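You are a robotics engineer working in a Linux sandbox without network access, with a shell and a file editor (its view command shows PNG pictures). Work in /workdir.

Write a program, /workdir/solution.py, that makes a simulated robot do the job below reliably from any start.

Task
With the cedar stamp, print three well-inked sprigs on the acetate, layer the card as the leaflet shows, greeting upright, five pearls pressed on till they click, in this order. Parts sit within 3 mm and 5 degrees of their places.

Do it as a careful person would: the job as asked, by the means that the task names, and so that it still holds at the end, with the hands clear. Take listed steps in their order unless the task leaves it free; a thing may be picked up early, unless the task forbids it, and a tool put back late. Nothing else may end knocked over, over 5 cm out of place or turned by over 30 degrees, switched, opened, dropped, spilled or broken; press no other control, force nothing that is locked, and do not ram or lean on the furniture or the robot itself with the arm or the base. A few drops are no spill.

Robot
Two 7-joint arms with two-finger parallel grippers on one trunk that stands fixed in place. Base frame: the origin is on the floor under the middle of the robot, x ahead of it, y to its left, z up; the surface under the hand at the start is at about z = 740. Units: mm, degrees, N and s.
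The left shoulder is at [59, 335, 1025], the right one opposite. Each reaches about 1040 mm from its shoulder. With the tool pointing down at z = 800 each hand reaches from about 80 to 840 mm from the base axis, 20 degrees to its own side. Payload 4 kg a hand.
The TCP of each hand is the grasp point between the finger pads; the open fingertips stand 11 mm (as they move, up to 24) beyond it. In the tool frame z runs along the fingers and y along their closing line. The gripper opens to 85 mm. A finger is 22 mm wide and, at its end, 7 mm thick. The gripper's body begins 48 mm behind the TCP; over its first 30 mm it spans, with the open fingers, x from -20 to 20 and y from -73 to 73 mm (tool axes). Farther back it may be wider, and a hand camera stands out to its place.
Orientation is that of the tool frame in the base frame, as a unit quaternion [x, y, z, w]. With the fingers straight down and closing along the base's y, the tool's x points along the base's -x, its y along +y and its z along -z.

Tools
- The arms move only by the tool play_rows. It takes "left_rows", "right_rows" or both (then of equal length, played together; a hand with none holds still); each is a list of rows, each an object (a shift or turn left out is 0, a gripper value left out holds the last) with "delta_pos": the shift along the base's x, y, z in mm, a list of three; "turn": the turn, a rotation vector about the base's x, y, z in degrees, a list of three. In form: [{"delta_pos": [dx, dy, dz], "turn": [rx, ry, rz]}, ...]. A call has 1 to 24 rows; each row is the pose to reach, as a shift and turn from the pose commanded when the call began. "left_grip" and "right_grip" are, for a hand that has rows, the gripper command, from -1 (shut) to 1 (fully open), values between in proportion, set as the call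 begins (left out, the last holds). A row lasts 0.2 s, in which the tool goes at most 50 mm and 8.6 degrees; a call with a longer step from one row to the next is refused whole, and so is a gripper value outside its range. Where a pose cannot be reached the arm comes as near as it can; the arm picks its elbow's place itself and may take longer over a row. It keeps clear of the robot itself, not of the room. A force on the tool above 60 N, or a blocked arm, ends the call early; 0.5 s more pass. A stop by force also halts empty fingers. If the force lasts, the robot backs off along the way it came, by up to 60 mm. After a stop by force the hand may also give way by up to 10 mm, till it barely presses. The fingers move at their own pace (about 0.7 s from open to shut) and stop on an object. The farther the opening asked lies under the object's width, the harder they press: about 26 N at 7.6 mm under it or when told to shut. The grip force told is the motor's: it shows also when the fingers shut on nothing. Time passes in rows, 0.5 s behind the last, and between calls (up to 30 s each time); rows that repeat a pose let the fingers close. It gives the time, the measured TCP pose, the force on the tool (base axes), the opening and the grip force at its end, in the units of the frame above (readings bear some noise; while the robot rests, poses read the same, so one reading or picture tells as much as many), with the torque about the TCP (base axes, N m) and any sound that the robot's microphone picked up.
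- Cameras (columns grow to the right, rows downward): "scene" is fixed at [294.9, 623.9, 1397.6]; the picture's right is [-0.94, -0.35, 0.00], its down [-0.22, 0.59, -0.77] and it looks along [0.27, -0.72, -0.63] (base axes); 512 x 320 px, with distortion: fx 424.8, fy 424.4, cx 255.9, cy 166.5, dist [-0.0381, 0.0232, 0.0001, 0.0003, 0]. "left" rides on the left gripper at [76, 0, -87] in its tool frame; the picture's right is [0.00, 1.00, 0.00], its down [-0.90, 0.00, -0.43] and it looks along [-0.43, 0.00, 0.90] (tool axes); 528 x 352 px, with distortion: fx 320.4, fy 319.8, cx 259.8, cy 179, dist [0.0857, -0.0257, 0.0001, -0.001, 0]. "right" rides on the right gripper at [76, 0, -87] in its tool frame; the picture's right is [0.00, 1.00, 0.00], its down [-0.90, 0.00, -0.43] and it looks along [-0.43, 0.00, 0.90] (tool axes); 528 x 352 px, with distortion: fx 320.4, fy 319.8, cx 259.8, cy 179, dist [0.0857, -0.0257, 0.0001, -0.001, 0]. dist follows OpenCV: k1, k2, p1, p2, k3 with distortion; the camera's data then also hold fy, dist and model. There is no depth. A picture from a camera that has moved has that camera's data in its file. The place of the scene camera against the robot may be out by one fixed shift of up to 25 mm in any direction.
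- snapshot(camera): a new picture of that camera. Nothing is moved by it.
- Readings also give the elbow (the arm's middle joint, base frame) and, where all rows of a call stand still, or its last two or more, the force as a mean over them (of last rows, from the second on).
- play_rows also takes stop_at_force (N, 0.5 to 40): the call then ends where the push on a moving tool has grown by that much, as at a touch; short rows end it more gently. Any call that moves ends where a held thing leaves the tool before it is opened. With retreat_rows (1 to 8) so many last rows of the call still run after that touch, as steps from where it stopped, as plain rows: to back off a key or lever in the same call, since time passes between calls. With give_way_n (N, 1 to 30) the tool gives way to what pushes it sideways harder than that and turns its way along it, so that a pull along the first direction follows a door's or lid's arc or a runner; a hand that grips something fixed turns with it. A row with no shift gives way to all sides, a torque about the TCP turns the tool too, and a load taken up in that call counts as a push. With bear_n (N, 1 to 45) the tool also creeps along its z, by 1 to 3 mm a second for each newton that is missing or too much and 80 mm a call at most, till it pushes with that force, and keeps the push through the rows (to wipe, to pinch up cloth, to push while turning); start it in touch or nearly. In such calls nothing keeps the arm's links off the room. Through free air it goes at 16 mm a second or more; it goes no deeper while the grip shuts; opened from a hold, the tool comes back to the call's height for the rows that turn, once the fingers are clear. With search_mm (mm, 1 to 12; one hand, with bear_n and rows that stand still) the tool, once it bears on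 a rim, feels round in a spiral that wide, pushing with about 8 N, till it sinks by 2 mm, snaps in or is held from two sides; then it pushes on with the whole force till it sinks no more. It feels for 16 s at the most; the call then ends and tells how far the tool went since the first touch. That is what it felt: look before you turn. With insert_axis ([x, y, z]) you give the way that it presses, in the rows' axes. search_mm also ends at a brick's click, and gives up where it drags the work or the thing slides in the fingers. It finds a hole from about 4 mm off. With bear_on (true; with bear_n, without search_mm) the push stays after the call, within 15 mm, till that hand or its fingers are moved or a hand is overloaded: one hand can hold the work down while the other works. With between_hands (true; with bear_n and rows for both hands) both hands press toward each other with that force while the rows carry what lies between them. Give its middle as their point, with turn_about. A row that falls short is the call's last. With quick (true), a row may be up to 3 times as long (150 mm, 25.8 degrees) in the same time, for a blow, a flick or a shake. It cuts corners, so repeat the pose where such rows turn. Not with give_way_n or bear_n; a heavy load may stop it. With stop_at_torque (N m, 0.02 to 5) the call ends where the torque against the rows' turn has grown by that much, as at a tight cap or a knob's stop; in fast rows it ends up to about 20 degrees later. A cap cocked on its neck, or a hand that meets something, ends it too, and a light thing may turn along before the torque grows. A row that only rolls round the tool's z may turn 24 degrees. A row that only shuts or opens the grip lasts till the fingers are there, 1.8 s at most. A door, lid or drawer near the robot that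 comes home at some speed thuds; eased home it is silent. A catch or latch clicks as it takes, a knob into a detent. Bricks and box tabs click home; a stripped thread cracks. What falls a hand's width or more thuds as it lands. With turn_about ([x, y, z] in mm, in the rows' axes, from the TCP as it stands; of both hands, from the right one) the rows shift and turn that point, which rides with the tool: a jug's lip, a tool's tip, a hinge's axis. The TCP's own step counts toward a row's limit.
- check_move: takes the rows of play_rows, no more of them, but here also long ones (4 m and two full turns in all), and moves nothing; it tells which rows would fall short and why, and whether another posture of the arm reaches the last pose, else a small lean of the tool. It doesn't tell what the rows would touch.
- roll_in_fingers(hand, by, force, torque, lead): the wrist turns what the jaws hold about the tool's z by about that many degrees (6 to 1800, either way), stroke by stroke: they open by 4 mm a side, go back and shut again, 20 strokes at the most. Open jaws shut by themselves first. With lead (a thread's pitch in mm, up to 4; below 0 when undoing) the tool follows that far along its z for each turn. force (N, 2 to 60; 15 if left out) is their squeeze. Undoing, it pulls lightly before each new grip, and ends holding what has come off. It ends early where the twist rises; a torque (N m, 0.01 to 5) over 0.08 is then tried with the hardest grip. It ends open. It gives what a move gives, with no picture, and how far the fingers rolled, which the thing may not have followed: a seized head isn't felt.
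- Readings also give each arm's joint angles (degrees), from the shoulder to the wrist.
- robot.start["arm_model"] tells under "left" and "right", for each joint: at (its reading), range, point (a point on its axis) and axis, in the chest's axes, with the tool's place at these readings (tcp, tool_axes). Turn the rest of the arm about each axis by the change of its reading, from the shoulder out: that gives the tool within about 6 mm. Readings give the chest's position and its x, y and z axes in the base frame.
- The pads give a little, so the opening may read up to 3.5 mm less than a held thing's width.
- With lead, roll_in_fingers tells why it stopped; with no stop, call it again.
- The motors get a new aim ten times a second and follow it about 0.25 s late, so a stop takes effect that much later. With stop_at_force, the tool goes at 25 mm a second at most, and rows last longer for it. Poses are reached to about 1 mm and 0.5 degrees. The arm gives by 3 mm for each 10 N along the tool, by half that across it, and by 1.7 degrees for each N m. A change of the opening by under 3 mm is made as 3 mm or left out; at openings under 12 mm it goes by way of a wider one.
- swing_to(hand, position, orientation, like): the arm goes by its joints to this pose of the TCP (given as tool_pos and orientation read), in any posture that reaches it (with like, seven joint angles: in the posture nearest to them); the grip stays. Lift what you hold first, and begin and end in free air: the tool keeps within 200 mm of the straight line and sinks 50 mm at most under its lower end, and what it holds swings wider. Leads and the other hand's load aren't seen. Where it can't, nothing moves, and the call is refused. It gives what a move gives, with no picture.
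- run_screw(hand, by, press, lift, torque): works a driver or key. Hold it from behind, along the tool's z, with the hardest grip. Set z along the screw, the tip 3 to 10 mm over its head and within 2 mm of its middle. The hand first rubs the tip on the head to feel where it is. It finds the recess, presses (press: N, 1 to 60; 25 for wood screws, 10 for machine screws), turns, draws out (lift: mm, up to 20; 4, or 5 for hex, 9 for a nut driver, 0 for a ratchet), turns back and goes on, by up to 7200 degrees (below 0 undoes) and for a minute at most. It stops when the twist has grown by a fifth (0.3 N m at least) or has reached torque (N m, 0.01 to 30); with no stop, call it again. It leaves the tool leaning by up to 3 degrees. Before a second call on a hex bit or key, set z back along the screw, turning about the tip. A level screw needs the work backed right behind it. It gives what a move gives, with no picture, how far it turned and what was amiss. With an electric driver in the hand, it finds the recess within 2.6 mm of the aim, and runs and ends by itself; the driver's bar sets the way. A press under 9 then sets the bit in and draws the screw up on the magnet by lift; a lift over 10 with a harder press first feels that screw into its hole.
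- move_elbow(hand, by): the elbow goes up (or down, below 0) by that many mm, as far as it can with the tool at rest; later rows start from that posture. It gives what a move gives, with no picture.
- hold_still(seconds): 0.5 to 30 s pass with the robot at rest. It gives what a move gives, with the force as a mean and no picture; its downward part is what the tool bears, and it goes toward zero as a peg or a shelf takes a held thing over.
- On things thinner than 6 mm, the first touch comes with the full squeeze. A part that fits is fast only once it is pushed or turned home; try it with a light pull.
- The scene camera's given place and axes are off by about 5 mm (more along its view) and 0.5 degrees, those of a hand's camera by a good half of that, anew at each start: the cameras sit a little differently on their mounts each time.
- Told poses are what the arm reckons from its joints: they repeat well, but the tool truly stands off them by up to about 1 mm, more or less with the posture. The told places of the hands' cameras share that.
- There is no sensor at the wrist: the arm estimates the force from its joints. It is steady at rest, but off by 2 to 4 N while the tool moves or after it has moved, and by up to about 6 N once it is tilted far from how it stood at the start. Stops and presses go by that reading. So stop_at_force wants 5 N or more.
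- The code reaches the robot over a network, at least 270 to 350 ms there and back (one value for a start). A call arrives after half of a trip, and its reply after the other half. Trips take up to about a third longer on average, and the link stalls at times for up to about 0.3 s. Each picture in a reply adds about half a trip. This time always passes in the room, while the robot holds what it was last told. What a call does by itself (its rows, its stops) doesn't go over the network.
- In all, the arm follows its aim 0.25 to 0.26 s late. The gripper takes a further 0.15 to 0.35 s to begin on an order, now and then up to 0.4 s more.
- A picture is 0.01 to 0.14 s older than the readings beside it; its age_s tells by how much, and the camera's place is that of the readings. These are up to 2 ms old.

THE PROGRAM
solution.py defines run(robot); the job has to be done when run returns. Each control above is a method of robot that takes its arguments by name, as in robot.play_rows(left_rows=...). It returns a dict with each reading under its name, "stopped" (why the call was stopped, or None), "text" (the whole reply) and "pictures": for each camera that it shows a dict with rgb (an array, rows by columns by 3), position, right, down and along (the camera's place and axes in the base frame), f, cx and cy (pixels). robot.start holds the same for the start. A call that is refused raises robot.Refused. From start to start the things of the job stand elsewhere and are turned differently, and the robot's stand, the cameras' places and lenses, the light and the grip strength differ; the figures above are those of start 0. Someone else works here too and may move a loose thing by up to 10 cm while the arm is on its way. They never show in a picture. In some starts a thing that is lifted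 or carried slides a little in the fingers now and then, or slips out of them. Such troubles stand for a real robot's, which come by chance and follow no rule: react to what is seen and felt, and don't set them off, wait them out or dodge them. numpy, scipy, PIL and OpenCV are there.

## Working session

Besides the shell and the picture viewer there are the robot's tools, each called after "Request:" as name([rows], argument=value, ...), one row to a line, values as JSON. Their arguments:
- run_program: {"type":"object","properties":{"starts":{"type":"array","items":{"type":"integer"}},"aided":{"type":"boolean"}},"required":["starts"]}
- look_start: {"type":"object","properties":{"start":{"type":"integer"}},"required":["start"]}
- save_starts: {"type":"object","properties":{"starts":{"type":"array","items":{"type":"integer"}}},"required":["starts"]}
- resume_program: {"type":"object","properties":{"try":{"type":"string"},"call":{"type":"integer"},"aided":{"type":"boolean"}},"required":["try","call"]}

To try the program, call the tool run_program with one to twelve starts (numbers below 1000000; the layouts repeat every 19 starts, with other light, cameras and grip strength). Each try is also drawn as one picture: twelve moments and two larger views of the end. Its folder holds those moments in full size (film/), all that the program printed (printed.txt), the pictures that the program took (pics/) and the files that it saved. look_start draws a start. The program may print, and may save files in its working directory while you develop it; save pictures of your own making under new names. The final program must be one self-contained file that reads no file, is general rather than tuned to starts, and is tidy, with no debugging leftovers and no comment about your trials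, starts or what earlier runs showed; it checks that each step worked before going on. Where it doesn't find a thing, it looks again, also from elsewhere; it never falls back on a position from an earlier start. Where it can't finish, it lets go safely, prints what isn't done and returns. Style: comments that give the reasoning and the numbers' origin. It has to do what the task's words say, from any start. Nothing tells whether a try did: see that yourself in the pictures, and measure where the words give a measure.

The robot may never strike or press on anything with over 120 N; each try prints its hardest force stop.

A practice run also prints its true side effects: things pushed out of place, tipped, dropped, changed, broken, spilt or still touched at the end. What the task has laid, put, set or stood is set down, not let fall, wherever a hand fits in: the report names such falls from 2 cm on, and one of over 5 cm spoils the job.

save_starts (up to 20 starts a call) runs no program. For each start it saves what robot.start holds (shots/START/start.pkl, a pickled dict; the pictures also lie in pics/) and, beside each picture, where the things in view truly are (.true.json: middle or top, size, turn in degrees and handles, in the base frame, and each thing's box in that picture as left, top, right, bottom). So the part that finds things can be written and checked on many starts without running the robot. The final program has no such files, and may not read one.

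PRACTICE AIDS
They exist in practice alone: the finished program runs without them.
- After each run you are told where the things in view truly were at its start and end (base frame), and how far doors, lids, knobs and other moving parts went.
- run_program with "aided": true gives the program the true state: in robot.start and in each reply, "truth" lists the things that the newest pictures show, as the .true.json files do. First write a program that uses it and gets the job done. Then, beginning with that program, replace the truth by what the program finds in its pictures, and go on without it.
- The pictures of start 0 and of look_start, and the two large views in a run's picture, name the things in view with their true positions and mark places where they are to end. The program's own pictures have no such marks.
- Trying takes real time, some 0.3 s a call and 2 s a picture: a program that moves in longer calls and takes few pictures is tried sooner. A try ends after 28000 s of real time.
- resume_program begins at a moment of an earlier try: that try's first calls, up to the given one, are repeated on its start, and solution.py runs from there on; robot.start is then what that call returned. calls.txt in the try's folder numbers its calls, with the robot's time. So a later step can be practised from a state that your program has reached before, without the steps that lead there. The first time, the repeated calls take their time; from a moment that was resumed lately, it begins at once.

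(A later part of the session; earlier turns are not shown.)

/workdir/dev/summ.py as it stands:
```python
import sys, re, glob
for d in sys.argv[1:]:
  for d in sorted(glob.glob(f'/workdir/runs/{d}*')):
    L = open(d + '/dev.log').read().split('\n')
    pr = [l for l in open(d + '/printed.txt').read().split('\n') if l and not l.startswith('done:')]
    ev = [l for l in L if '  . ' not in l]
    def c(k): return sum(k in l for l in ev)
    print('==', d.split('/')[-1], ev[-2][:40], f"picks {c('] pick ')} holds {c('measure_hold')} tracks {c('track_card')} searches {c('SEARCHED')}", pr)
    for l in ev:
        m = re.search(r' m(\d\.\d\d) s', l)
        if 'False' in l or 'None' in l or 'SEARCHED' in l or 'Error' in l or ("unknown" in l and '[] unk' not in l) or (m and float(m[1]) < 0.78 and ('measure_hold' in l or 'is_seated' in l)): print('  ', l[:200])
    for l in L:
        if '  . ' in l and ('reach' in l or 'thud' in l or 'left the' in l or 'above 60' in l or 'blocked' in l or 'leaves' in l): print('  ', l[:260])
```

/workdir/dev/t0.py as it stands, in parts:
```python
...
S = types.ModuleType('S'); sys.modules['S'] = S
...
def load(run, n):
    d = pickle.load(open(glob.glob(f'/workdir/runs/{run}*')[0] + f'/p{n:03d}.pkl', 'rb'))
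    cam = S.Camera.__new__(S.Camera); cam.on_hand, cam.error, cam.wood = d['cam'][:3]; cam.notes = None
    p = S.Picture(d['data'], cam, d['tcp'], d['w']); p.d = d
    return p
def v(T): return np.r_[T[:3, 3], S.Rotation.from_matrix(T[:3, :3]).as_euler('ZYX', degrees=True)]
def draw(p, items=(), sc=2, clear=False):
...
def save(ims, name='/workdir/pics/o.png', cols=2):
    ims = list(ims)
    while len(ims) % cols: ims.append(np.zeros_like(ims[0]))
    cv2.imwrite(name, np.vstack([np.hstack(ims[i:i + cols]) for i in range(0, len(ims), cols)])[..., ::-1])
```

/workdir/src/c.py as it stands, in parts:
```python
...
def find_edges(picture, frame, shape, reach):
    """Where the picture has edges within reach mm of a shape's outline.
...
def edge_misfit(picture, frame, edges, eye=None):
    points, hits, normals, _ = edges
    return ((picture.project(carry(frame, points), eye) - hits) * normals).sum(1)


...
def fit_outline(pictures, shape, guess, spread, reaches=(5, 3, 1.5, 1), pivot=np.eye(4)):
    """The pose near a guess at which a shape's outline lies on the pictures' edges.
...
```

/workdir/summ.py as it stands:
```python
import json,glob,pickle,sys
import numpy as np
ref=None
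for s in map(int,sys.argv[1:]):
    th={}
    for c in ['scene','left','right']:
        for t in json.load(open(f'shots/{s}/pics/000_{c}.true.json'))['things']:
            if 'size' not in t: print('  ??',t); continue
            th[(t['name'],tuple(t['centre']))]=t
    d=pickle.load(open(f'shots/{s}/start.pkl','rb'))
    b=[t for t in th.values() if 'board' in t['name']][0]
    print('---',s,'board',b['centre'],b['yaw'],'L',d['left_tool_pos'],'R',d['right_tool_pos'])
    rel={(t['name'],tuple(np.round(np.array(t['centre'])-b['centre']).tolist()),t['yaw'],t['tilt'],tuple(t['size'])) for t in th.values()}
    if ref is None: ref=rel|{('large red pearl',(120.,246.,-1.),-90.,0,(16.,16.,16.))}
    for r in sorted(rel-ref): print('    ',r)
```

Request:
run_program(starts=[2,5,6,7,8,9], aided=true)

```text
start 2: the program ran to its end; ended at 797 s after 427 calls; force stops 0; side effects: none; picture: runs/020_start2/film.png
truly, at the start (base frame, mm): cedar stamp middle [670.0, 315.0, 758.0], turned -90.0 degrees; framed acetate window middle [540.0, 260.0, 750.0], turned -90.0 degrees; red ribbon band middle [660.0, -140.0, 757.0], turned -90.0 degrees; green spacer band middle [738.0, -140.0, 757.0], turned -90.0 degrees; gold card frame middle [540.0, -140.0, 757.0], turned -90.0 degrees; cream greeting band middle [495.0, 60.0, 757.0], turned -90.0 degrees; white holly band middle [717.0, 84.0, 757.0], turned -86.0 degrees; large red pearl middle [740.0, 190.0, 754.0], turned -90.0 degrees; large red pearl middle [675.0, 190.0, 754.0], turned -90.0 degrees; large red pearl middle [740.0, 248.0, 754.0], turned -90.0 degrees; large red pearl middle [675.0, 248.0, 754.0], turned -90.0 degrees; large red pearl middle [740.0, 306.0, 754.0], turned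 -90.0 degrees; green ink pad middle [565.0, 440.0, 748.0], turned -90.0 degrees; music paper card back middle [620.0, 60.0, 764.0], turned -90.0 degrees; card project board middle [620.0, 60.0, 755.0], turned -90.0 degrees
truly, at the end (base frame, mm): cedar stamp middle [670.0, 315.0, 758.0], turned -90.0 degrees; framed acetate window middle [621.0, 58.0, 760.0], turned -90.0 degrees; red ribbon band middle [575.0, 58.0, 753.0], turned -90.0 degrees; green spacer band middle [674.0, 58.0, 753.0], turned -90.0 degrees; gold card frame middle [621.0, 58.0, 767.0], turned -90.0 degrees; cream greeting band middle [566.0, 59.0, 771.0], turned -90.0 degrees; white holly band middle [677.0, 59.0, 775.0], turned -90.0 degrees; large red pearl middle [565.0, 115.0, 782.0], turned 0.0 degrees; large red pearl middle [677.0, 3.0, 782.0], turned -75.0 degrees; large red pearl middle [565.0, 3.0, 782.0], turned -69.0 degrees; large red pearl middle [677.0, 59.0, 781.0], turned -149.0 degrees; large red pearl middle [677.0, 115.0, 782.0], turned 180.0 degrees; red napkin middle [564.0, -395.0, 757.0], its own corners [[630.0, -298.0, 745.0], [587.0, -364.0, 740.0], [487.0, -490.0, 741.0], [609.0, -383.0, 778.0]], 28% lying open; green ink pad middle [565.0, 440.0, 748.0], turned -90.0 degrees; folded cream t-shirt middle [773.0, -393.0, 771.0], turned -89.0 degrees; folded cream t-shirt middle [767.0, -388.0, 750.0], turned -91.0 degrees
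done: the sprigs
done: the green band
done: the red band
done: the acetate window
done: the gold frame
done: the holly band
done: the greeting band
the left arm cannot get to [676.   6. 855.]
1 of the pearls are not on; not done: the pearls

start 5: the program ran to its end; ended at 743 s after 410 calls; force stops 0; side effects: none; picture: runs/020_start5/film.png
truly, at the start (base frame, mm): cedar stamp middle [670.0, 315.0, 758.0], turned -90.0 degrees; framed acetate window middle [540.0, 260.0, 750.0], turned -90.0 degrees; red ribbon band middle [660.0, -140.0, 757.0], turned -90.0 degrees; green spacer band middle [738.0, -140.0, 757.0], turned -90.0 degrees; gold card frame middle [540.0, -140.0, 757.0], turned -90.0 degrees; cream greeting band middle [495.0, 60.0, 757.0], turned -90.0 degrees; white holly band middle [742.0, 60.0, 761.0], turned -90.0 degrees; large red pearl middle [740.0, 190.0, 754.0], turned -90.0 degrees; large red pearl middle [675.0, 190.0, 754.0], turned -90.0 degrees; large red pearl middle [740.0, 248.0, 754.0], turned -90.0 degrees; large red pearl middle [675.0, 248.0, 754.0], turned -90.0 degrees; large red pearl middle [740.0, 306.0, 754.0], turned -90.0 degrees; green ink pad middle [565.0, 440.0, 748.0], turned -90.0 degrees; music paper card back middle [620.0, 60.0, 764.0], turned -90.0 degrees; card project board middle [620.0, 60.0, 755.0], turned -90.0 degrees; red napkin middle [564.0, -395.0, 757.0], its own corners [[630.0, -297.0, 745.0], [587.0, -364.0, 740.0], [488.0, -490.0, 741.0], [609.0, -383.0, 778.0]], 28% lying open
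truly, at the end (base frame, mm): cedar stamp middle [670.0, 314.0, 758.0], turned -90.0 degrees; framed acetate window middle [622.0, 59.0, 760.0], turned -90.0 degrees; red ribbon band middle [575.0, 59.0, 753.0], turned -90.0 degrees; green spacer band middle [674.0, 58.0, 753.0], turned -90.0 degrees; gold card frame middle [621.0, 58.0, 767.0], turned -90.0 degrees; cream greeting band middle [566.0, 58.0, 771.0], turned -90.0 degrees; white holly band middle [678.0, 59.0, 775.0], turned -90.0 degrees; large red pearl middle [565.0, 115.0, 782.0], turned 22.0 degrees; large red pearl middle [565.0, 3.0, 782.0], turned -73.0 degrees; large red pearl middle [677.0, 115.0, 782.0], turned 24.0 degrees; red napkin middle [564.0, -395.0, 757.0], its own corners [[630.0, -297.0, 745.0], [587.0, -364.0, 740.0], [488.0, -490.0, 741.0], [609.0, -383.0, 778.0]], 28% lying open; green ink pad middle [569.0, 441.0, 748.0], turned -90.0 degrees; folded cream t-shirt middle [773.0, -393.0, 771.0], turned -89.0 degrees; folded cream t-shirt middle [767.0, -387.0, 750.0], turned -91.0 degrees
done: the sprigs
done: the green band
done: the red band
done: the acetate window
done: the gold frame
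done: the holly band
done: the greeting band
done: the pearls

start 6: the program ran to its end; ended at 946 s after 507 calls; force stops 0; side effects: none; picture: runs/020_start6/film.png
truly, at the start (base frame, mm): cedar stamp middle [670.0, 265.0, 758.0], turned -90.0 degrees; framed acetate window middle [540.0, 210.0, 750.0], turned -90.0 degrees; red ribbon band middle [660.0, -190.0, 757.0], turned -90.0 degrees; green spacer band middle [738.0, -190.0, 757.0], turned -90.0 degrees; gold card frame middle [540.0, -190.0, 757.0], turned -90.0 degrees; cream greeting band middle [495.0, 10.0, 757.0], turned -90.0 degrees; white holly band middle [742.0, 10.0, 761.0], turned -90.0 degrees; large red pearl middle [740.0, 140.0, 754.0], turned -90.0 degrees; large red pearl middle [675.0, 140.0, 754.0], turned -90.0 degrees; large red pearl middle [740.0, 198.0, 754.0], turned -90.0 degrees; large red pearl middle [675.0, 198.0, 754.0], turned -90.0 degrees; large red pearl middle [740.0, 256.0, 754.0], turned -90.0 degrees; music paper card back middle [620.0, 10.0, 764.0], turned -90.0 degrees; card project board middle [620.0, 10.0, 755.0], turned -90.0 degrees; green ink pad middle [565.0, 390.0, 748.0], turned -90.0 degrees
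truly, at the end (base frame, mm): cedar stamp middle [671.0, 264.0, 758.0], turned -90.0 degrees; framed acetate window middle [622.0, 9.0, 760.0], turned -90.0 degrees; red ribbon band middle [575.0, 9.0, 753.0], turned -90.0 degrees; green spacer band middle [674.0, 8.0, 753.0], turned -90.0 degrees; gold card frame middle [621.0, 8.0, 767.0], turned -90.0 degrees; cream greeting band middle [566.0, 9.0, 771.0], turned -90.0 degrees; white holly band middle [678.0, 8.0, 775.0], turned -90.0 degrees; large red pearl middle [565.0, 65.0, 782.0], turned -120.0 degrees; large red pearl middle [656.0, 11.0, 764.0], turned -113.0 degrees; large red pearl middle [565.0, -47.0, 782.0], turned 108.0 degrees; large red pearl middle [678.0, 8.0, 781.0], turned 60.0 degrees; large red pearl middle [677.0, 65.0, 782.0], turned 45.0 degrees; red napkin middle [564.0, -445.0, 757.0], its own corners [[629.0, -348.0, 745.0], [587.0, -414.0, 740.0], [487.0, -540.0, 741.0], [609.0, -433.0, 778.0]], 28% lying open; folded cream t-shirt middle [773.0, -443.0, 771.0], turned -89.0 degrees; folded cream t-shirt middle [766.0, -438.0, 750.0], turned -91.0 degrees
done: the sprigs
the green band slipped out of the fingers
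done: the green band
done: the red band
done: the acetate window
done: the gold frame
done: the holly band
done: the greeting band
the pearl slipped out of the fingers
the pearl could not be gripped
1 of the pearls are not on; not done: the pearls

start 7: the program ran to its end; ended at 810 s after 434 calls; force stops 0; side effects: none; picture: runs/020_start7/film.png
truly, at the start (base frame, mm): cedar stamp middle [670.0, 165.0, 758.0], turned -90.0 degrees; framed acetate window middle [540.0, 110.0, 750.0], turned -90.0 degrees; red ribbon band middle [660.0, -290.0, 757.0], turned -90.0 degrees; green spacer band middle [738.0, -290.0, 757.0], turned -90.0 degrees; gold card frame middle [540.0, -290.0, 757.0], turned -90.0 degrees; cream greeting band middle [495.0, -90.0, 757.0], turned -90.0 degrees; white holly band middle [742.0, -90.0, 761.0], turned -90.0 degrees; large red pearl middle [740.0, 40.0, 754.0], turned -90.0 degrees; large red pearl middle [675.0, 40.0, 754.0], turned -90.0 degrees; large red pearl middle [740.0, 98.0, 754.0], turned -90.0 degrees; large red pearl middle [675.0, 98.0, 754.0], turned -90.0 degrees; large red pearl middle [740.0, 156.0, 754.0], turned -90.0 degrees; green ink pad middle [565.0, 290.0, 748.0], turned -90.0 degrees; music paper card back middle [620.0, -90.0, 764.0], turned -90.0 degrees; card project board middle [620.0, -90.0, 755.0], turned -90.0 degrees; red napkin middle [564.0, -545.0, 757.0], its own corners [[629.0, -448.0, 745.0], [587.0, -514.0, 740.0], [487.0, -640.0, 741.0], [609.0, -533.0, 778.0]], 28% lying open
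truly, at the end (base frame, mm): cedar stamp middle [671.0, 163.0, 758.0], turned -90.0 degrees; framed acetate window middle [622.0, -91.0, 760.0], turned -90.0 degrees; red ribbon band middle [575.0, -91.0, 753.0], turned -90.0 degrees; green spacer band middle [674.0, -92.0, 753.0], turned -90.0 degrees; gold card frame middle [621.0, -91.0, 767.0], turned -90.0 degrees; cream greeting band middle [565.0, -91.0, 771.0], turned -90.0 degrees; white holly band middle [677.0, -92.0, 775.0], turned -90.0 degrees; large red pearl middle [565.0, -35.0, 782.0], turned -105.0 degrees; large red pearl middle [565.0, -147.0, 782.0], turned -58.0 degrees; large red pearl middle [677.0, -35.0, 782.0], turned -104.0 degrees; red napkin middle [564.0, -545.0, 757.0], its own corners [[629.0, -448.0, 745.0], [587.0, -514.0, 740.0], [487.0, -640.0, 741.0], [609.0, -533.0, 778.0]], 28% lying open; green ink pad middle [568.0, 291.0, 748.0], turned -90.0 degrees; folded cream t-shirt middle [773.0, -543.0, 771.0], turned -89.0 degrees; folded cream t-shirt middle [766.0, -538.0, 750.0], turned -91.0 degrees; music paper card back middle [621.0, -91.0, 764.0], turned -90.0 degrees; card project board middle [620.0, -90.0, 755.0], turned -90.0 degrees
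done: the sprigs
done: the green band
done: the red band
done: the acetate window
done: the gold frame
done: the holly band
done: the greeting band
done: the pearls

start 8: the program ran to its end; ended at 774 s after 401 calls; force stops 0; side effects: none; picture: runs/020_start8/film.png
truly, at the start (base frame, mm): cedar stamp middle [670.0, 265.0, 758.0], turned -90.0 degrees; framed acetate window middle [540.0, 210.0, 750.0], turned -90.0 degrees; red ribbon band middle [660.0, -190.0, 757.0], turned -90.0 degrees; green spacer band middle [738.0, -190.0, 757.0], turned -90.0 degrees; gold card frame middle [540.0, -190.0, 757.0], turned -90.0 degrees; cream greeting band middle [495.0, 10.0, 757.0], turned -90.0 degrees; white holly band middle [742.0, 10.0, 761.0], turned -90.0 degrees; large red pearl middle [740.0, 140.0, 754.0], turned -90.0 degrees; large red pearl middle [675.0, 140.0, 754.0], turned -90.0 degrees; large red pearl middle [740.0, 198.0, 754.0], turned -90.0 degrees; large red pearl middle [675.0, 198.0, 754.0], turned -90.0 degrees; large red pearl middle [693.0, 395.0, 748.0], turned 14.0 degrees; green ink pad middle [565.0, 390.0, 748.0], turned -90.0 degrees; music paper card back middle [620.0, 10.0, 764.0], turned -90.0 degrees; card project board middle [620.0, 10.0, 755.0], turned -90.0 degrees
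truly, at the end (base frame, mm): cedar stamp middle [670.0, 263.0, 758.0], turned -90.0 degrees; framed acetate window middle [621.0, 9.0, 760.0], turned -90.0 degrees; red ribbon band middle [575.0, 10.0, 753.0], turned -91.0 degrees; green spacer band middle [674.0, 9.0, 753.0], turned -90.0 degrees; gold card frame middle [620.0, 9.0, 767.0], turned -90.0 degrees; cream greeting band middle [565.0, 9.0, 771.0], turned -90.0 degrees; white holly band middle [677.0, 8.0, 775.0], turned -90.0 degrees; large red pearl middle [565.0, 65.0, 782.0], turned -119.0 degrees; large red pearl middle [677.0, -47.0, 782.0], turned 45.0 degrees; large red pearl middle [565.0, -47.0, 782.0], turned 105.0 degrees; large red pearl middle [677.0, 8.0, 781.0], turned 44.0 degrees; large red pearl middle [677.0, 65.0, 782.0], turned 118.0 degrees; red napkin middle [564.0, -445.0, 757.0], its own corners [[629.0, -348.0, 745.0], [587.0, -414.0, 740.0], [487.0, -540.0, 741.0], [609.0, -433.0, 778.0]], 28% lying open; green ink pad middle [563.0, 390.0, 748.0], turned -91.0 degrees; folded cream t-shirt middle [773.0, -443.0, 771.0], turned -89.0 degrees; folded cream t-shirt middle [766.0, -438.0, 750.0], turned -91.0 degrees
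done: the sprigs
done: the green band
done: the red band
done: the acetate window
done: the gold frame
done: the holly band
done: the greeting band
done: the pearls

start 9: the program ran to its end; ended at 870 s after 488 calls; force stops 0; side effects: none; picture: runs/020_start9/film.png
truly, at the start (base frame, mm): cedar stamp middle [670.0, 165.0, 758.0], turned -90.0 degrees; framed acetate window middle [540.0, 110.0, 750.0], turned -90.0 degrees; red ribbon band middle [660.0, -290.0, 757.0], turned -90.0 degrees; green spacer band middle [738.0, -290.0, 757.0], turned -90.0 degrees; gold card frame middle [540.0, -290.0, 757.0], turned -90.0 degrees; cream greeting band middle [495.0, -90.0, 757.0], turned -90.0 degrees; white holly band middle [742.0, -90.0, 761.0], turned -90.0 degrees; large red pearl middle [740.0, 40.0, 754.0], turned -90.0 degrees; large red pearl middle [675.0, 40.0, 754.0], turned -90.0 degrees; large red pearl middle [665.0, 290.0, 748.0], turned 66.0 degrees; large red pearl middle [675.0, 98.0, 754.0], turned -90.0 degrees; large red pearl middle [740.0, 156.0, 754.0], turned -90.0 degrees; green ink pad middle [565.0, 290.0, 748.0], turned -90.0 degrees; music paper card back middle [620.0, -90.0, 764.0], turned -90.0 degrees; card project board middle [620.0, -90.0, 755.0], turned -90.0 degrees
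truly, at the end (base frame, mm): cedar stamp middle [670.0, 163.0, 758.0], turned -90.0 degrees; framed acetate window middle [621.0, -90.0, 760.0], turned -89.0 degrees; red ribbon band middle [574.0, -91.0, 753.0], turned -90.0 degrees; green spacer band middle [673.0, -90.0, 753.0], turned -90.0 degrees; gold card frame middle [621.0, -90.0, 767.0], turned -90.0 degrees; cream greeting band middle [565.0, -90.0, 771.0], turned -90.0 degrees; white holly band middle [676.0, -89.0, 775.0], turned -90.0 degrees; large red pearl middle [564.0, -34.0, 782.0], turned -110.0 degrees; large red pearl middle [677.0, -146.0, 782.0], turned 26.0 degrees; large red pearl middle [565.0, -146.0, 782.0], turned 81.0 degrees; large red pearl middle [676.0, -89.0, 781.0], turned 8.0 degrees; large red pearl middle [676.0, -34.0, 782.0], turned -102.0 degrees; green ink pad middle [565.0, 292.0, 748.0], turned -90.0 degrees; red napkin middle [564.0, -545.0, 757.0], its own corners [[630.0, -447.0, 745.0], [587.0, -514.0, 740.0], [488.0, -640.0, 741.0], [609.0, -533.0, 778.0]], 28% lying open; folded cream t-shirt middle [773.0, -543.0, 771.0], turned -89.0 degrees; folded cream t-shirt middle [767.0, -537.0, 750.0], turned -91.0 degrees
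done: the sprigs
done: the green band
done: the red band
done: the acetate window
done: the gold frame
done: the holly band
done: the greeting band
done: the pearls
```

```bash
cd /workdir; python dev/summ.py 020 | cut -c1-260
```

```text
== 020_start2 [427 t797] END cpu 30.298405292 picks 12 holds 23 tracks 17 searches 0 ['the left arm cannot get to [676.   6. 855.]', '1 of the pearls are not on; not done: the pearls']
   [237 t468] measure_hold gold frame True [ -0.41 -57.42 -19.01 -90.15  -0.42   0.02] m0.25 s0.53 n138 at [620.43  60.41 791.74  -0.04] TRUE [620.0, 61.0, 791.0] y0.0 t0 z[788.0, 793.0]
   [247 t484] measure_hold gold frame True [ -0.07 -57.4  -19.29 -90.14  -0.28   0.33] m0.25 s0.53 n168 at [620.33  60.04 772.52  -0.22] TRUE [620.0, 60.0, 772.0] y0.0 t0 z[770.0, 774.0]
== 020_start5 [410 t743] END cpu 31.254478288 picks 12 holds 24 tracks 18 searches 1 []
   [226 t433] measure_hold gold frame True [  0.65 -56.93 -18.79 -89.78  -0.38   0.16] m0.30 s0.50 n146 at [620.13  60.36 791.79   0.31] TRUE [620.0, 59.0, 790.0] y0.0 t0 z[788.0, 792.0]
   [272 t500] look_closer greeting band False [494.41  60.55 757.49   0.12   0.07   0.59] m0.59 s1.00 TRUE [495.0, 60.0, 757.0] y0.0 t0 z[755.0, 759.0]
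   [275 t504] search SEARCHED greeting band
== 020_start6 [507 t946] END cpu 43.285726537 picks 13 holds 23 tracks 17 searches 11 ['the green band slipped out of the fingers', 'the pearl slipped out of the fingers', 'the pearl could not be gripped', '1 of the pearls are not on; not done: the pearls']
   [37 t82] get_bearings ['greeting band'] unknown
   [150 t307] search SEARCHED green band
   [273 t482] look_closer holly band False [742.13   9.29 757.33  -0.2    0.46  -0.39] m0.62 s1.00 TRUE [742.0, 10.0, 761.0] y0.0 t0 z[755.0, 767.0]
   [277 t491] search SEARCHED holly band
   [309 t538] search SEARCHED greeting band
   [349 t599] search SEARCHED pearl
   [353 t610] spot pearl False [659.23  15.94 762.16  -0.     0.01   0.  ] m0.40 s1.00 TRUE [656.0, 10.0, 765.0] y-22.0 t154 z[752.0, 777.0]
   [358 t622] search SEARCHED pearl
   [362 t632] spot pearl False [658.47  15.34 762.16  -0.     0.01   0.  ] m0.25 s1.00 TRUE [656.0, 10.0, 765.0] y-22.0 t154 z[752.0, 777.0]
   [367 t645] search SEARCHED pearl
   [371 t656] spot pearl False [658.88  15.82 762.16  -0.     0.01   0.  ] m0.35 s1.00 TRUE [656.0, 10.0, 765.0] y-22.0 t154 z[752.0, 777.0]
   [376 t668] search SEARCHED pearl
   [380 t679] spot pearl False [658.9   15.51 762.16  -0.     0.01   0.  ] m0.27 s1.00 TRUE [656.0, 10.0, 765.0] y-22.0 t154 z[752.0, 777.0]
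   [385 t692] search SEARCHED pearl
   [389 t704] spot pearl False [659.    15.51 762.16  -0.     0.01   0.  ] m0.48 s1.00 TRUE [656.0, 10.0, 765.0] y-22.0 t154 z[752.0, 777.0]
   [394 t716] search SEARCHED pearl
   [398 t727] spot pearl False [659.1   15.87 762.16  -0.     0.01   0.  ] m0.35 s1.00 TRUE [656.0, 10.0, 765.0] y-22.0 t154 z[752.0, 777.0]
   [403 t739] search SEARCHED pearl
   [407 t750] spot pearl False [658.72  15.73 762.16  -0.     0.01   0.  ] m0.27 s1.00 TRUE [656.0, 10.0, 765.0] y-22.0 t154 z[752.0, 777.0]
   [412 t762] search SEARCHED pearl
   [416 t772] spot pearl False [659.05  15.4  762.16  -0.     0.01   0.  ] m0.42 s1.00 TRUE [656.0, 10.0, 765.0] y-22.0 t154 z[752.0, 777.0]
   [147 t304]   . r 1  [739.0, -191.6, 814.0] F [0.7, 1.6, 0.5] w 25.7 0.1 J7 79.6 ['stopped in row 1 (right hand): the held thing left the tool; the commanded pose is now the measured one']
   [344 t592]   . l 6 {'left_grip': 1.0} [620.5, 119.4, 926.4] F [-1.1, -0.7, -0.3] w 85.2 0.1 J7 65.9 ['heard: thud']
== 020_start7 [434 t810] END cpu 36.674898158 picks 12 holds 26 tracks 20 searches 3 []
   [175 t366] look_closer red band False [ 659.21 -290.18  757.73   -0.31    0.19   -0.28] m0.54 s1.00 TRUE [660.0, -290.0, 757.0] y0.0 t0 z[755.0, 760.0]
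   [178 t370] search SEARCHED red band
   [237 t466] look_closer gold frame False [ 540.47 -290.18  756.27   -0.3     0.08   -0.02] m0.62 s0.78 TRUE [540.0, -290.0, 757.0] y0.0 t0 z[755.0, 759.0]
   [240 t470] search SEARCHED gold frame
   [395 t730] look_closer pearl False [740.16  97.19 761.17   0.    -0.01  -0.01] m0.33 s1.00 TRUE [740.0, 40.0, 754.0] y0.0 t0 z[746.0, 762.0]
   [398 t735] search SEARCHED pearl
== 020_start8 [401 t774] END cpu 29.307235196 picks 12 holds 25 tracks 19 searches 1 []
   [37 t89] get_bearings ['greeting band'] unknown
   [240 t469] is_seated gold frame True [ 0.59 -0.1  -0.41  0.12  0.    0.  ] m0.77 s0.78 TRUE [620.0, 9.0, 767.0] y0.0 t0 z[765.0, 769.0]
   [267 t515] search SEARCHED greeting band
== 020_start9 [488 t870] END cpu 34.620719047 picks 14 holds 28 tracks 19 searches 1 []
   [51 t108] get_bearings ['greeting band'] unknown
   [141 t289] press_sprig => False
   [332 t598] is_seated holly band False [-0.47 -1.21  4.8  -0.07  0.    0.01] m0.98 s1.00 TRUE [676.0, -91.0, 780.0] y0.0 t0 z[774.0, 786.0]
   [363 t639] search SEARCHED greeting band
```

```bash
cd /workdir; n=$(grep -n 'press_pearl' runs/020_start2/dev.log | head -1 | cut -d: -f1); sed -n "$((n-16)),$((n+6))p" runs/020_start2/dev.log | cut -c1-330; echo; n=$(grep -n 'thud' runs/020_start6/dev.log | head -1 | cut -d: -f1); sed -n "$((n-12)),$((n+2))p" runs/020_start6/dev.log | cut -c1-260; echo;  n=$(grep -n 'left the tool' runs/020_start6/dev.log | head -1 | cut -d: -f1); sed -n "$((n-4)),$((n+16))p" runs/020_start6/dev.log | cut -c1-260
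```

```text
[334 t614]   . l 3  [675.1, 192.9, 784.3] F [-0.7, -0.8, -0.7] w 16.0 24.8 J7 -86.6 
[334 t614] pick pearl left hold [  0.68   0.04 -11.28  90.    -0.08   4.13] sq 24.8
[335 t616]   . l 2  [675.3, 192.7, 820.5] F [-0.8, 0.7, 0.6] w 16.0 24.7 J7 -87.5 
[336 t618]   . l 6  [674.8, 5.0, 820.1] F [0.0, 0.0, 0.5] w 16.0 24.9 J7 -121.1 
[337 t619]   . l 1  [674.9, 4.4, 814.9] F [0.2, 0.3, 0.9] w 16.0 25.1 J7 -120.8 
[338 t619] look 64 left
[338 t619] measure_hold pearl True [  2.35  -0.02 -11.46  90.    -0.09   4.11] m1.00 s0.42 n188 at [675.67   1.3  803.64  14.74] TRUE [675.0, 2.0, 797.0] y15.0 t1 z[789.0, 805.0]
[338 t619] track_card True [619.44  59.78 749.83  -0.06   0.01  -0.  ] m0.46 s0.25 TRUE [619.0, 60.0, 764.0] y0.0 t0 z[746.0, 782.0]
[339 t621]   . l 1  [674.4, 6.3, 811.4] F [-0.5, -0.8, 0.6] w 16.0 24.5 J7 -121.0 
[340 t622]   . l 1  [675.1, 6.9, 810.5] F [-0.6, -1.3, 0.2] w 16.0 24.8 J7 -120.9 
[341 t623]   . l 1  [675.1, 6.9, 810.5] F [-0.6, -1.3, 0.2] w 16.0 24.9 J7 -120.9 
[342 t624]   . l 1  [673.9, 6.7, 811.3] F [-0.6, -1.2, 0.5] w 16.0 24.8 J7 -120.4 
[343 t625]   . l 1  [673.9, 6.8, 811.2] F [-0.6, -1.2, 0.5] w 16.0 24.6 J7 -120.5 
[344 t626]   . l 1  [675.2, 7.1, 810.9] F [-0.2, -1.3, 0.9] w 16.0 25.1 J7 -120.5 
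[345 t631]   . l 17 {'stop_at_force': 6} [675.0, 6.4, 801.0] F [-0.4, -0.3, 4.7] w 16.0 25.0 J7 -120.9 
[346 t635]   . l 18 {'stop_at_force': 13} [675.4, 5.9, 799.8] F [-4.3, 1.6, 16.4] w 16.0 24.6 J7 -120.7 ['heard: snap']
[346 t635] press_pearl => True
[347 t638]   . l 1 {'left_grip': -0.4117647058823529} [675.5, 5.8, 799.9] F [-0.4, -0.7, 1.0] w 25.2 0.1 J7 -120.7 
[348 t639]   . l 4  [674.2, 6.7, 842.9] F [-0.3, -0.3, -0.7] w 25.2 0.0 J7 -122.1 
[349 t644]   . l 22 {'left_grip': -0.3411764705882353} [675.2, 188.6, 831.2] F [0.4, -0.6, 1.0] w 28.1 0.1 J7 38.2 
[350 t647]   . l 7 {'left_grip': -0.3411764705882353} [675.9, 247.1, 825.8] F [-0.5, 1.0, 1.1] w 28.1 0.1 J7 86.8 
[351 t647] look 65 left
[351 t647] spot pearl True [675.08 246.6  761.85  -0.     0.    -0.  ] m0.98 s1.00 TRUE [675.0, 248.0, 754.0] y0.0 t0 z[746.0, 762.0]

[334 t573] spot pearl True [675.27 138.58 762.08   0.    -0.01   0.01] m1.00 s1.00 TRUE [675.0, 140.0, 754.0] y0.0 t0 z[746.0, 762.0]
[335 t575]   . l 3  [679.0, 140.7, 793.0] F [-2.0, -1.6, 0.6] w 27.9 0.0 J7 -38.5 
[336 t575] look 66 left
[336 t575] look_closer pearl True [676.01 139.61 762.04   0.     0.     0.  ] m1.00 s1.00 TRUE [675.0, 140.0, 754.0] y0.0 t0 z[746.0, 762.0]
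[337 t576]   . l 1  [678.4, 141.4, 791.8] F [-1.8, -1.3, -0.3] w 27.9 0.1 J7 -37.9 
[338 t580]   . l 13 {'stop_at_force': 6} [679.4, 141.0, 772.6] F [-1.2, -0.3, 0.2] w 27.9 0.1 J7 -37.7 
[339 t581]   . l 1 {'left_grip': -1.0} [679.2, 141.0, 772.5] F [-1.1, -0.2, 0.2] w 15.5 34.9 J7 -37.7 
[340 t583]   . l 3  [679.4, 141.1, 785.1] F [-1.7, 1.5, -1.3] w 15.5 35.1 J7 -37.9 
[340 t583] pick pearl left hold [  1.94  -0.35 -10.84 150.01  -7.14   3.94] sq 35.1
[341 t584]   . l 2  [679.4, 141.2, 820.4] F [-2.0, -1.5, -0.6] w 15.5 34.7 J7 -38.6 
[342 t589]   . l 22  [674.0, -1.9, 820.7] F [-1.5, 0.4, -0.9] w 12.1 29.5 J7 94.1 
[343 t590]   . l 1  [673.8, -1.6, 845.7] F [-0.3, -1.5, -0.7] w 12.1 29.2 J7 94.5 
[344 t592]   . l 6 {'left_grip': 1.0} [620.5, 119.4, 926.4] F [-1.1, -0.7, -0.3] w 85.2 0.1 J7 65.9 ['heard: thud']
[345 t592] look 67 left
[346 t595]   . l 4 {'left_grip': 1.0} [620.7, 228.7, 926.5] F [-0.6, -0.7, 0.6] w 85.2 0.0 J7 75.7 

[144 t300]   . r 7 {'stop_at_force': 6} [738.1, -191.4, 779.3] F [0.1, -0.1, 0.9] w 42.5 0.1 J7 79.8 
[145 t302]   . r 1 {'right_grip': -0.40998632010943914} [738.1, -191.5, 779.2] F [0.1, 0.0, 0.9] w 30.1 16.9 J7 79.8 
[146 t303]   . r 3  [738.0, -192.0, 791.4] F [0.5, 0.0, -0.3] w 30.1 16.8 J7 79.8 
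[146 t303] pick green band right hold [  0.25   0.47 -18.44  90.09   0.08  -3.97] sq 16.8
[147 t304]   . r 1  [739.0, -191.6, 814.0] F [0.7, 1.6, 0.5] w 25.7 0.1 J7 79.6 ['stopped in row 1 (right hand): the held thing left the tool; the commanded pose is now the measured one']
[148 t305]   . r 1  [739.0, -191.4, 846.8] F [1.5, 0.9, 0.7] w 25.7 0.2 J7 79.4 
[149 t307]   . r 5 {'right_grip': 1.0} [618.6, -211.3, 925.3] F [0.7, 0.3, 0.7] w 85.2 0.1 J7 76.2 
[150 t307] look 24 right
[150 t307] spot green band True [ 739.95 -190.9   759.72   -0.73    0.87   -0.7 ] m0.75 s0.89 TRUE [740.0, -190.0, 757.0] y0.0 t0 z[755.0, 760.0]
[150 t307] search SEARCHED green band
[150 t307] plan green band right [  0.    -1.64  17.94 -90.     4.     0.  ]
[151 t310]   . r 5 {'right_grip': -0.0117647058823529} [740.8, -192.4, 833.2] F [0.5, 0.6, 0.8] w 41.9 0.0 J7 78.8 
[152 t310] look 25 right
[152 t310] spot green band True [ 740.47 -190.37  761.54   -0.43    0.48    0.37] m0.99 s1.00 TRUE [740.0, -190.0, 757.0] y0.0 t0 z[755.0, 760.0]
[153 t312]   . r 3  [740.5, -191.4, 796.3] F [1.5, 0.9, 0.0] w 41.9 0.1 J7 79.4 
[154 t312] look 26 right
[154 t312] look_closer green band True [ 740.16 -190.32  760.87   -0.39    0.      0.  ] m0.95 s1.00 TRUE [740.0, -190.0, 757.0] y0.0 t0 z[755.0, 760.0]
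[155 t314]   . r 1  [740.1, -192.2, 790.1] F [1.1, 0.7, 0.8] w 41.9 0.0 J7 79.2 
[156 t316]   . r 8 {'stop_at_force': 6} [740.3, -192.2, 777.9] F [0.9, -0.2, 1.6] w 41.9 0.0 J7 79.3 
[157 t318]   . r 1 {'right_grip': -0.40998632010943914} [740.2, -192.2, 778.0] F [0.9, -0.2, 1.6] w 30.1 17.1 J7 79.3 
[158 t320]   . r 3  [740.0, -192.4, 790.8] F [1.3, 1.0, -0.1] w 30.1 17.2 J7 79.2 
```

```bash
cd /workdir; D=runs/020_start9; n=$(grep -n 'press_sprig => False' $D/dev.log | head -1 | cut -d: -f1); grep -E 'measure_hold stamp|pick stamp|=> ' $D/dev.log | head -22 | cut -c1-200;  sed -n "$((n-8)),$((n+12))p" $D/dev.log | cut -c1-200; echo; n=$(grep -n 'is_seated holly band False' $D/dev.log | head -1 | cut -d: -f1); sed -n "$((n-26)),$((n))p" $D/dev.log | cut -c1-210
```

```text
[59 t140] pick stamp left hold [  0.09   0.42 -11.47 179.8   -0.09   0.57] sq 25.9
[60 t140] learn_label => True
[63 t143] measure_hold stamp True [   1.09    0.36  -11.76 -178.4    -0.15    0.58] m1.00 s1.00 n150 at [564.77 289.39 796.66 -89.34] TRUE [565.0, 287.0, 787.0] y-1.0 t0 z[774.0, 799.0]
[79 t175] ink => True
[83 t179] measure_hold stamp True [   1.4     0.32  -11.27 -178.84    0.02    0.39] m1.00 s1.00 n151 at [ 563.07  131.32  786.04 -106.1 ] TRUE [563.0, 129.0, 777.0] y-17.0 t1 z[764.0, 789.0]
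[87 t192] press_sprig => True
[90 t194] measure_hold stamp True [   1.46    0.35  -10.38 -178.93    0.52    0.29] m1.00 s1.00 n152 at [564.3  290.35 796.04 -89.88] TRUE [565.0, 288.0, 787.0] y-1.0 t1 z[774.0, 799.0]
[106 t226] ink => True
[110 t232] measure_hold stamp True [   1.17    0.28   -9.84 -178.87    0.69    0.32] m1.00 s1.00 n153 at [526.95 111.54 785.66   0.67] TRUE [528.0, 111.0, 776.0] y89.0 t1 z[764.0, 789.0]
[118 t248] press_sprig => True
[121 t251] measure_hold stamp True [   1.75    0.34   -8.66 -178.96    1.31    0.28] m1.00 s1.00 n154 at [563.83 290.23 796.02   0.07] TRUE [565.0, 290.0, 787.0] y89.0 t0 z[774.0, 799.0]
[137 t283] ink => True
[141 t289] measure_hold stamp True [   1.4     0.34   -8.08 -178.98    2.04    0.14] m1.00 s1.00 n155 at [562.89  90.6  785.3  106.74] TRUE [562.0, 90.0, 776.0] y195.0 t1 z[764.0, 789.0]
[141 t289] press_sprig => False
[157 t321] pick stamp left hold [ -0.03   0.12 -11.82   0.24  -0.16  -0.  ] sq 25.3
[158 t321] learn_label => True
[161 t324] measure_hold stamp True [  0.88   0.02 -12.2    1.6   -0.18   0.13] m1.00 s1.00 n155 at [562.43 291.74 796.   -90.14] TRUE [563.0, 291.0, 785.0] y-1.0 t0 z[773.0, 798.0]
[177 t354] ink => True
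[181 t362] measure_hold stamp True [  1.01   0.02 -12.24   1.24  -0.28   0.1 ] m1.00 s1.00 n156 at [563.57  89.99 785.06 106.11] TRUE [563.0, 88.0, 776.0] y195.0 t0 z[763.0, 788.0]
[187 t370] measure_hold stamp True [  1.03   0.01 -12.24   1.22  -0.24  -0.03] m1.00 s1.00 n157 at [561.83  91.11 784.25 106.48] TRUE [561.0, 89.0, 774.0] y195.0 t0 z[762.0, 787.0]
[194 t386] press_sprig => True
[218 t431] hangs_level => True
[136 t281]   . l 8 {'bear_n': 14} [566.4, 300.4, 785.0] F [-0.4, 0.5, 13.4] w 36.0 25.0 J7 16.9 
[137 t283]   . l 3  [565.0, 300.4, 791.9] F [-0.2, 0.2, -2.8] w 36.0 25.0 J7 16.4 
[137 t283] ink => True
[138 t284]   . l 1  [564.9, 300.6, 804.2] F [0.2, -0.6, -3.1] w 36.0 25.0 J7 15.9 
[139 t288]   . l 15  [563.1, 90.8, 803.9] F [-0.2, 1.6, -4.2] w 36.0 25.5 J7 -99.5 
[140 t289]   . l 1  [562.2, 91.7, 793.4] F [0.7, 0.9, -0.9] w 36.0 24.9 J7 -99.8 
[141 t289] look 25 left
[141 t289] measure_hold stamp True [   1.4     0.34   -8.08 -178.98    2.04    0.14] m1.00 s1.00 n155 at [562.89  90.6  785.3  106.74] TRUE [562.0, 90.0, 776.0] y195.0 t1 z[764.0, 789.0]
[141 t289] press_sprig => False
[142 t290]   . l 1  [562.2, 91.6, 802.8] F [0.2, 2.4, -1.4] w 36.0 25.5 J7 -100.2 
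[143 t295]   . l 22  [650.7, 151.8, 803.6] F [0.9, -0.3, -2.0] w 36.0 25.5 J7 44.8 
[144 t297]   . l 5  [670.4, 165.3, 803.7] F [0.3, 0.0, -1.7] w 36.0 25.5 J7 78.0 
[145 t298]   . l 1  [670.4, 165.0, 783.8] F [0.9, 0.0, -0.7] w 36.0 25.4 J7 77.9 
[146 t301]   . l 17 {'stop_at_force': 6} [670.1, 164.1, 775.8] F [-2.0, 0.4, -0.6] w 36.0 25.8 J7 78.1 ["stopped in row 13 (left hand): the force on the tool changed by as much as was asked; the comma
[147 t303]   . l 1 {'left_grip': 0.12941176470588234} [670.1, 164.1, 775.8] F [-1.9, 0.5, -1.0] w 48.0 0.0 J7 78.2 
[148 t304]   . l 4  [670.4, 164.4, 831.3] F [1.4, 0.4, -2.7] w 48.0 0.2 J7 77.6 
[148 t304] plan stamp left [ 0.    0.   11.18  0.    0.    0.  ]
[148 t304] plan stamp left [ 0.    0.   11.18  0.    0.    0.  ]
[149 t310]   . l 22 {'left_grip': 0.12941176470588234} [669.5, 165.1, 832.3] F [-0.3, 0.4, -2.1] w 48.0 0.0 J7 -65.7 
[150 t311]   . l 3 {'left_grip': 0.12941176470588234} [670.1, 165.3, 834.4] F [1.0, 1.5, 0.4] w 48.0 0.0 J7 -86.1 
[151 t311] look 26 left

[315 t576]   . r 1  [742.1, -94.5, 787.9] F [-0.2, 1.9, -1.0] w 34.8 0.1 J7 -99.5 
[316 t578]   . r 6 {'stop_at_force': 6} [743.1, -95.3, 779.7] F [0.7, 1.6, -0.6] w 34.8 0.1 J7 -99.3 
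[317 t579]   . r 1 {'right_grip': -0.6035922766052986} [743.1, -95.4, 780.0] F [0.6, 2.0, -2.0] w 22.3 15.2 J7 -98.8 
[318 t580]   . r 3  [743.5, -95.2, 792.0] F [1.0, 2.4, -0.7] w 22.3 14.8 J7 -99.3 
[318 t580] pick holly band right hold [  1.     0.53 -20.39 -90.41  -0.06  -7.95] sq 14.8
[319 t582]   . r 1  [743.0, -96.2, 812.5] F [-1.1, 1.7, -0.1] w 22.3 15.4 J7 -99.8 
[320 t583]   . r 2  [676.7, -94.3, 814.5] F [-0.2, 2.3, -0.7] w 22.3 14.9 J7 -94.2 
[321 t583] look 58 right
[321 t583] measure_hold holly band True [  2.8    0.02 -24.95 -90.11  -0.12  -6.45] m0.92 s0.84 n186 at [676.6  -88.09 790.17  -0.12] TRUE [676.0, -89.0, 796.0] y0.0 t0 z[790.0, 802.0]
[321 t583] track_card True [620.2  -89.91 750.3   -0.46   0.    -0.01] m0.46 s0.39 TRUE [620.0, -90.0, 764.0] y0.0 t0 z[746.0, 782.0]
[322 t585]   . r 1  [676.4, -95.8, 813.0] F [0.5, 1.6, -1.6] w 22.3 14.8 J7 -95.5 
[323 t587]   . r 9 {'stop_at_force': 6} [676.6, -95.9, 804.8] F [-0.5, 1.1, -1.8] w 22.3 14.7 J7 -96.0 
[324 t588]   . r 1  [676.6, -95.8, 804.3] F [0.0, 1.5, -1.0] w 22.3 15.2 J7 -95.2 
[325 t591]   . r 9 {'stop_at_force': 6} [675.9, -96.1, 799.7] F [0.8, 1.1, 2.1] w 22.3 15.1 J7 -95.4 
[326 t591] look 59 right
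[326 t591] measure_hold holly band True [  2.83   0.06 -24.46 -90.24  -0.07  -5.53] m0.87 s0.84 n187 at [675.63 -90.59 775.7   -0.61] TRUE [676.0, -91.0, 780.0] y0.0 t1 z[774.0, 787.0]
[326 t591] hangs_level => True
[327 t594]   . r 6 {'stop_at_force': 6} [676.0, -96.0, 798.5] F [0.3, 0.8, 0.6] w 22.3 15.0 J7 -95.3 ["stopped in row 6 (right hand): the force on the tool changed by as much as was asked; the commanded pose no
[327 t594] thread => True
[328 t595]   . r 1 {'right_grip': -0.2635294117647059} [675.9, -96.0, 798.1] F [0.4, 1.1, -0.5] w 31.9 0.2 J7 -95.2 
[329 t596]   . r 2  [675.6, -96.1, 825.8] F [-0.1, 2.0, -0.3] w 31.9 0.1 J7 -96.0 
[330 t596] look 60 right
[331 t598]   . r 2  [675.9, -95.8, 853.1] F [0.8, 1.6, -1.6] w 31.9 0.0 J7 -96.9 
[332 t598] look 61 right
[332 t598] track_card True [620.2  -90.36 750.46  -0.42  -0.    -0.01] m0.46 s0.43 TRUE [620.0, -90.0, 764.0] y0.0 t0 z[746.0, 782.0]
[332 t598] look_closer holly band True [675.72 -91.97 777.27  -0.49   0.     0.  ] m0.98 s1.00 TRUE [676.0, -91.0, 780.0] y0.0 t0 z[774.0, 786.0]
[332 t598] is_seated holly band False [-0.47 -1.21  4.8  -0.07  0.    0.01] m0.98 s1.00 TRUE [676.0, -91.0, 780.0] y0.0 t0 z[774.0, 786.0]
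```

```bash
cd /workdir/dev; cat > t_a.py <<'E'
from t0 import *
p=load('020_start9',58)
T=p.hand@p.d['hold']
print(v(T))
f=S.fit_outline([p],S.HOLLY,T,np.array([4,4,.01,2,2,2]),(4,2,1,1)); print(v(f.frame),f.match)
e=S.find_edges(p,f.frame,S.HOLLY,1.5); m=S.edge_misfit(p,f.frame,e)
for side in (1,-1):
    k=abs(e[0][:,0]-side*11.5)<1e-6
    print(np.c_[e[0][k,1],m[k]][::3].T)
save([draw(p,[(S.HOLLY,f.frame,(255,0,0))],3)[:,380:1180], draw(p,[],3)[:,380:1180]])
E
python t_a.py
```

```text
[676.1  -90.5  794.45  -0.41   0.19  -0.03]
[676.39 -90.18 794.45  -0.34  -0.36  -0.9 ] 0.6756756756756757
[[-65.5  -54.27 -43.04 -31.81 -20.59  31.81  43.04  54.27  65.5 ]
 [  0.47   0.4    0.55   0.51   0.61   0.57   0.74   0.75   0.61]]
[[ 65.5   54.27  43.04  31.81 -24.33 -35.56 -46.79 -58.01]
 [  0.58   0.71   0.95   0.73   1.68   1.91   2.28   2.43]]
```

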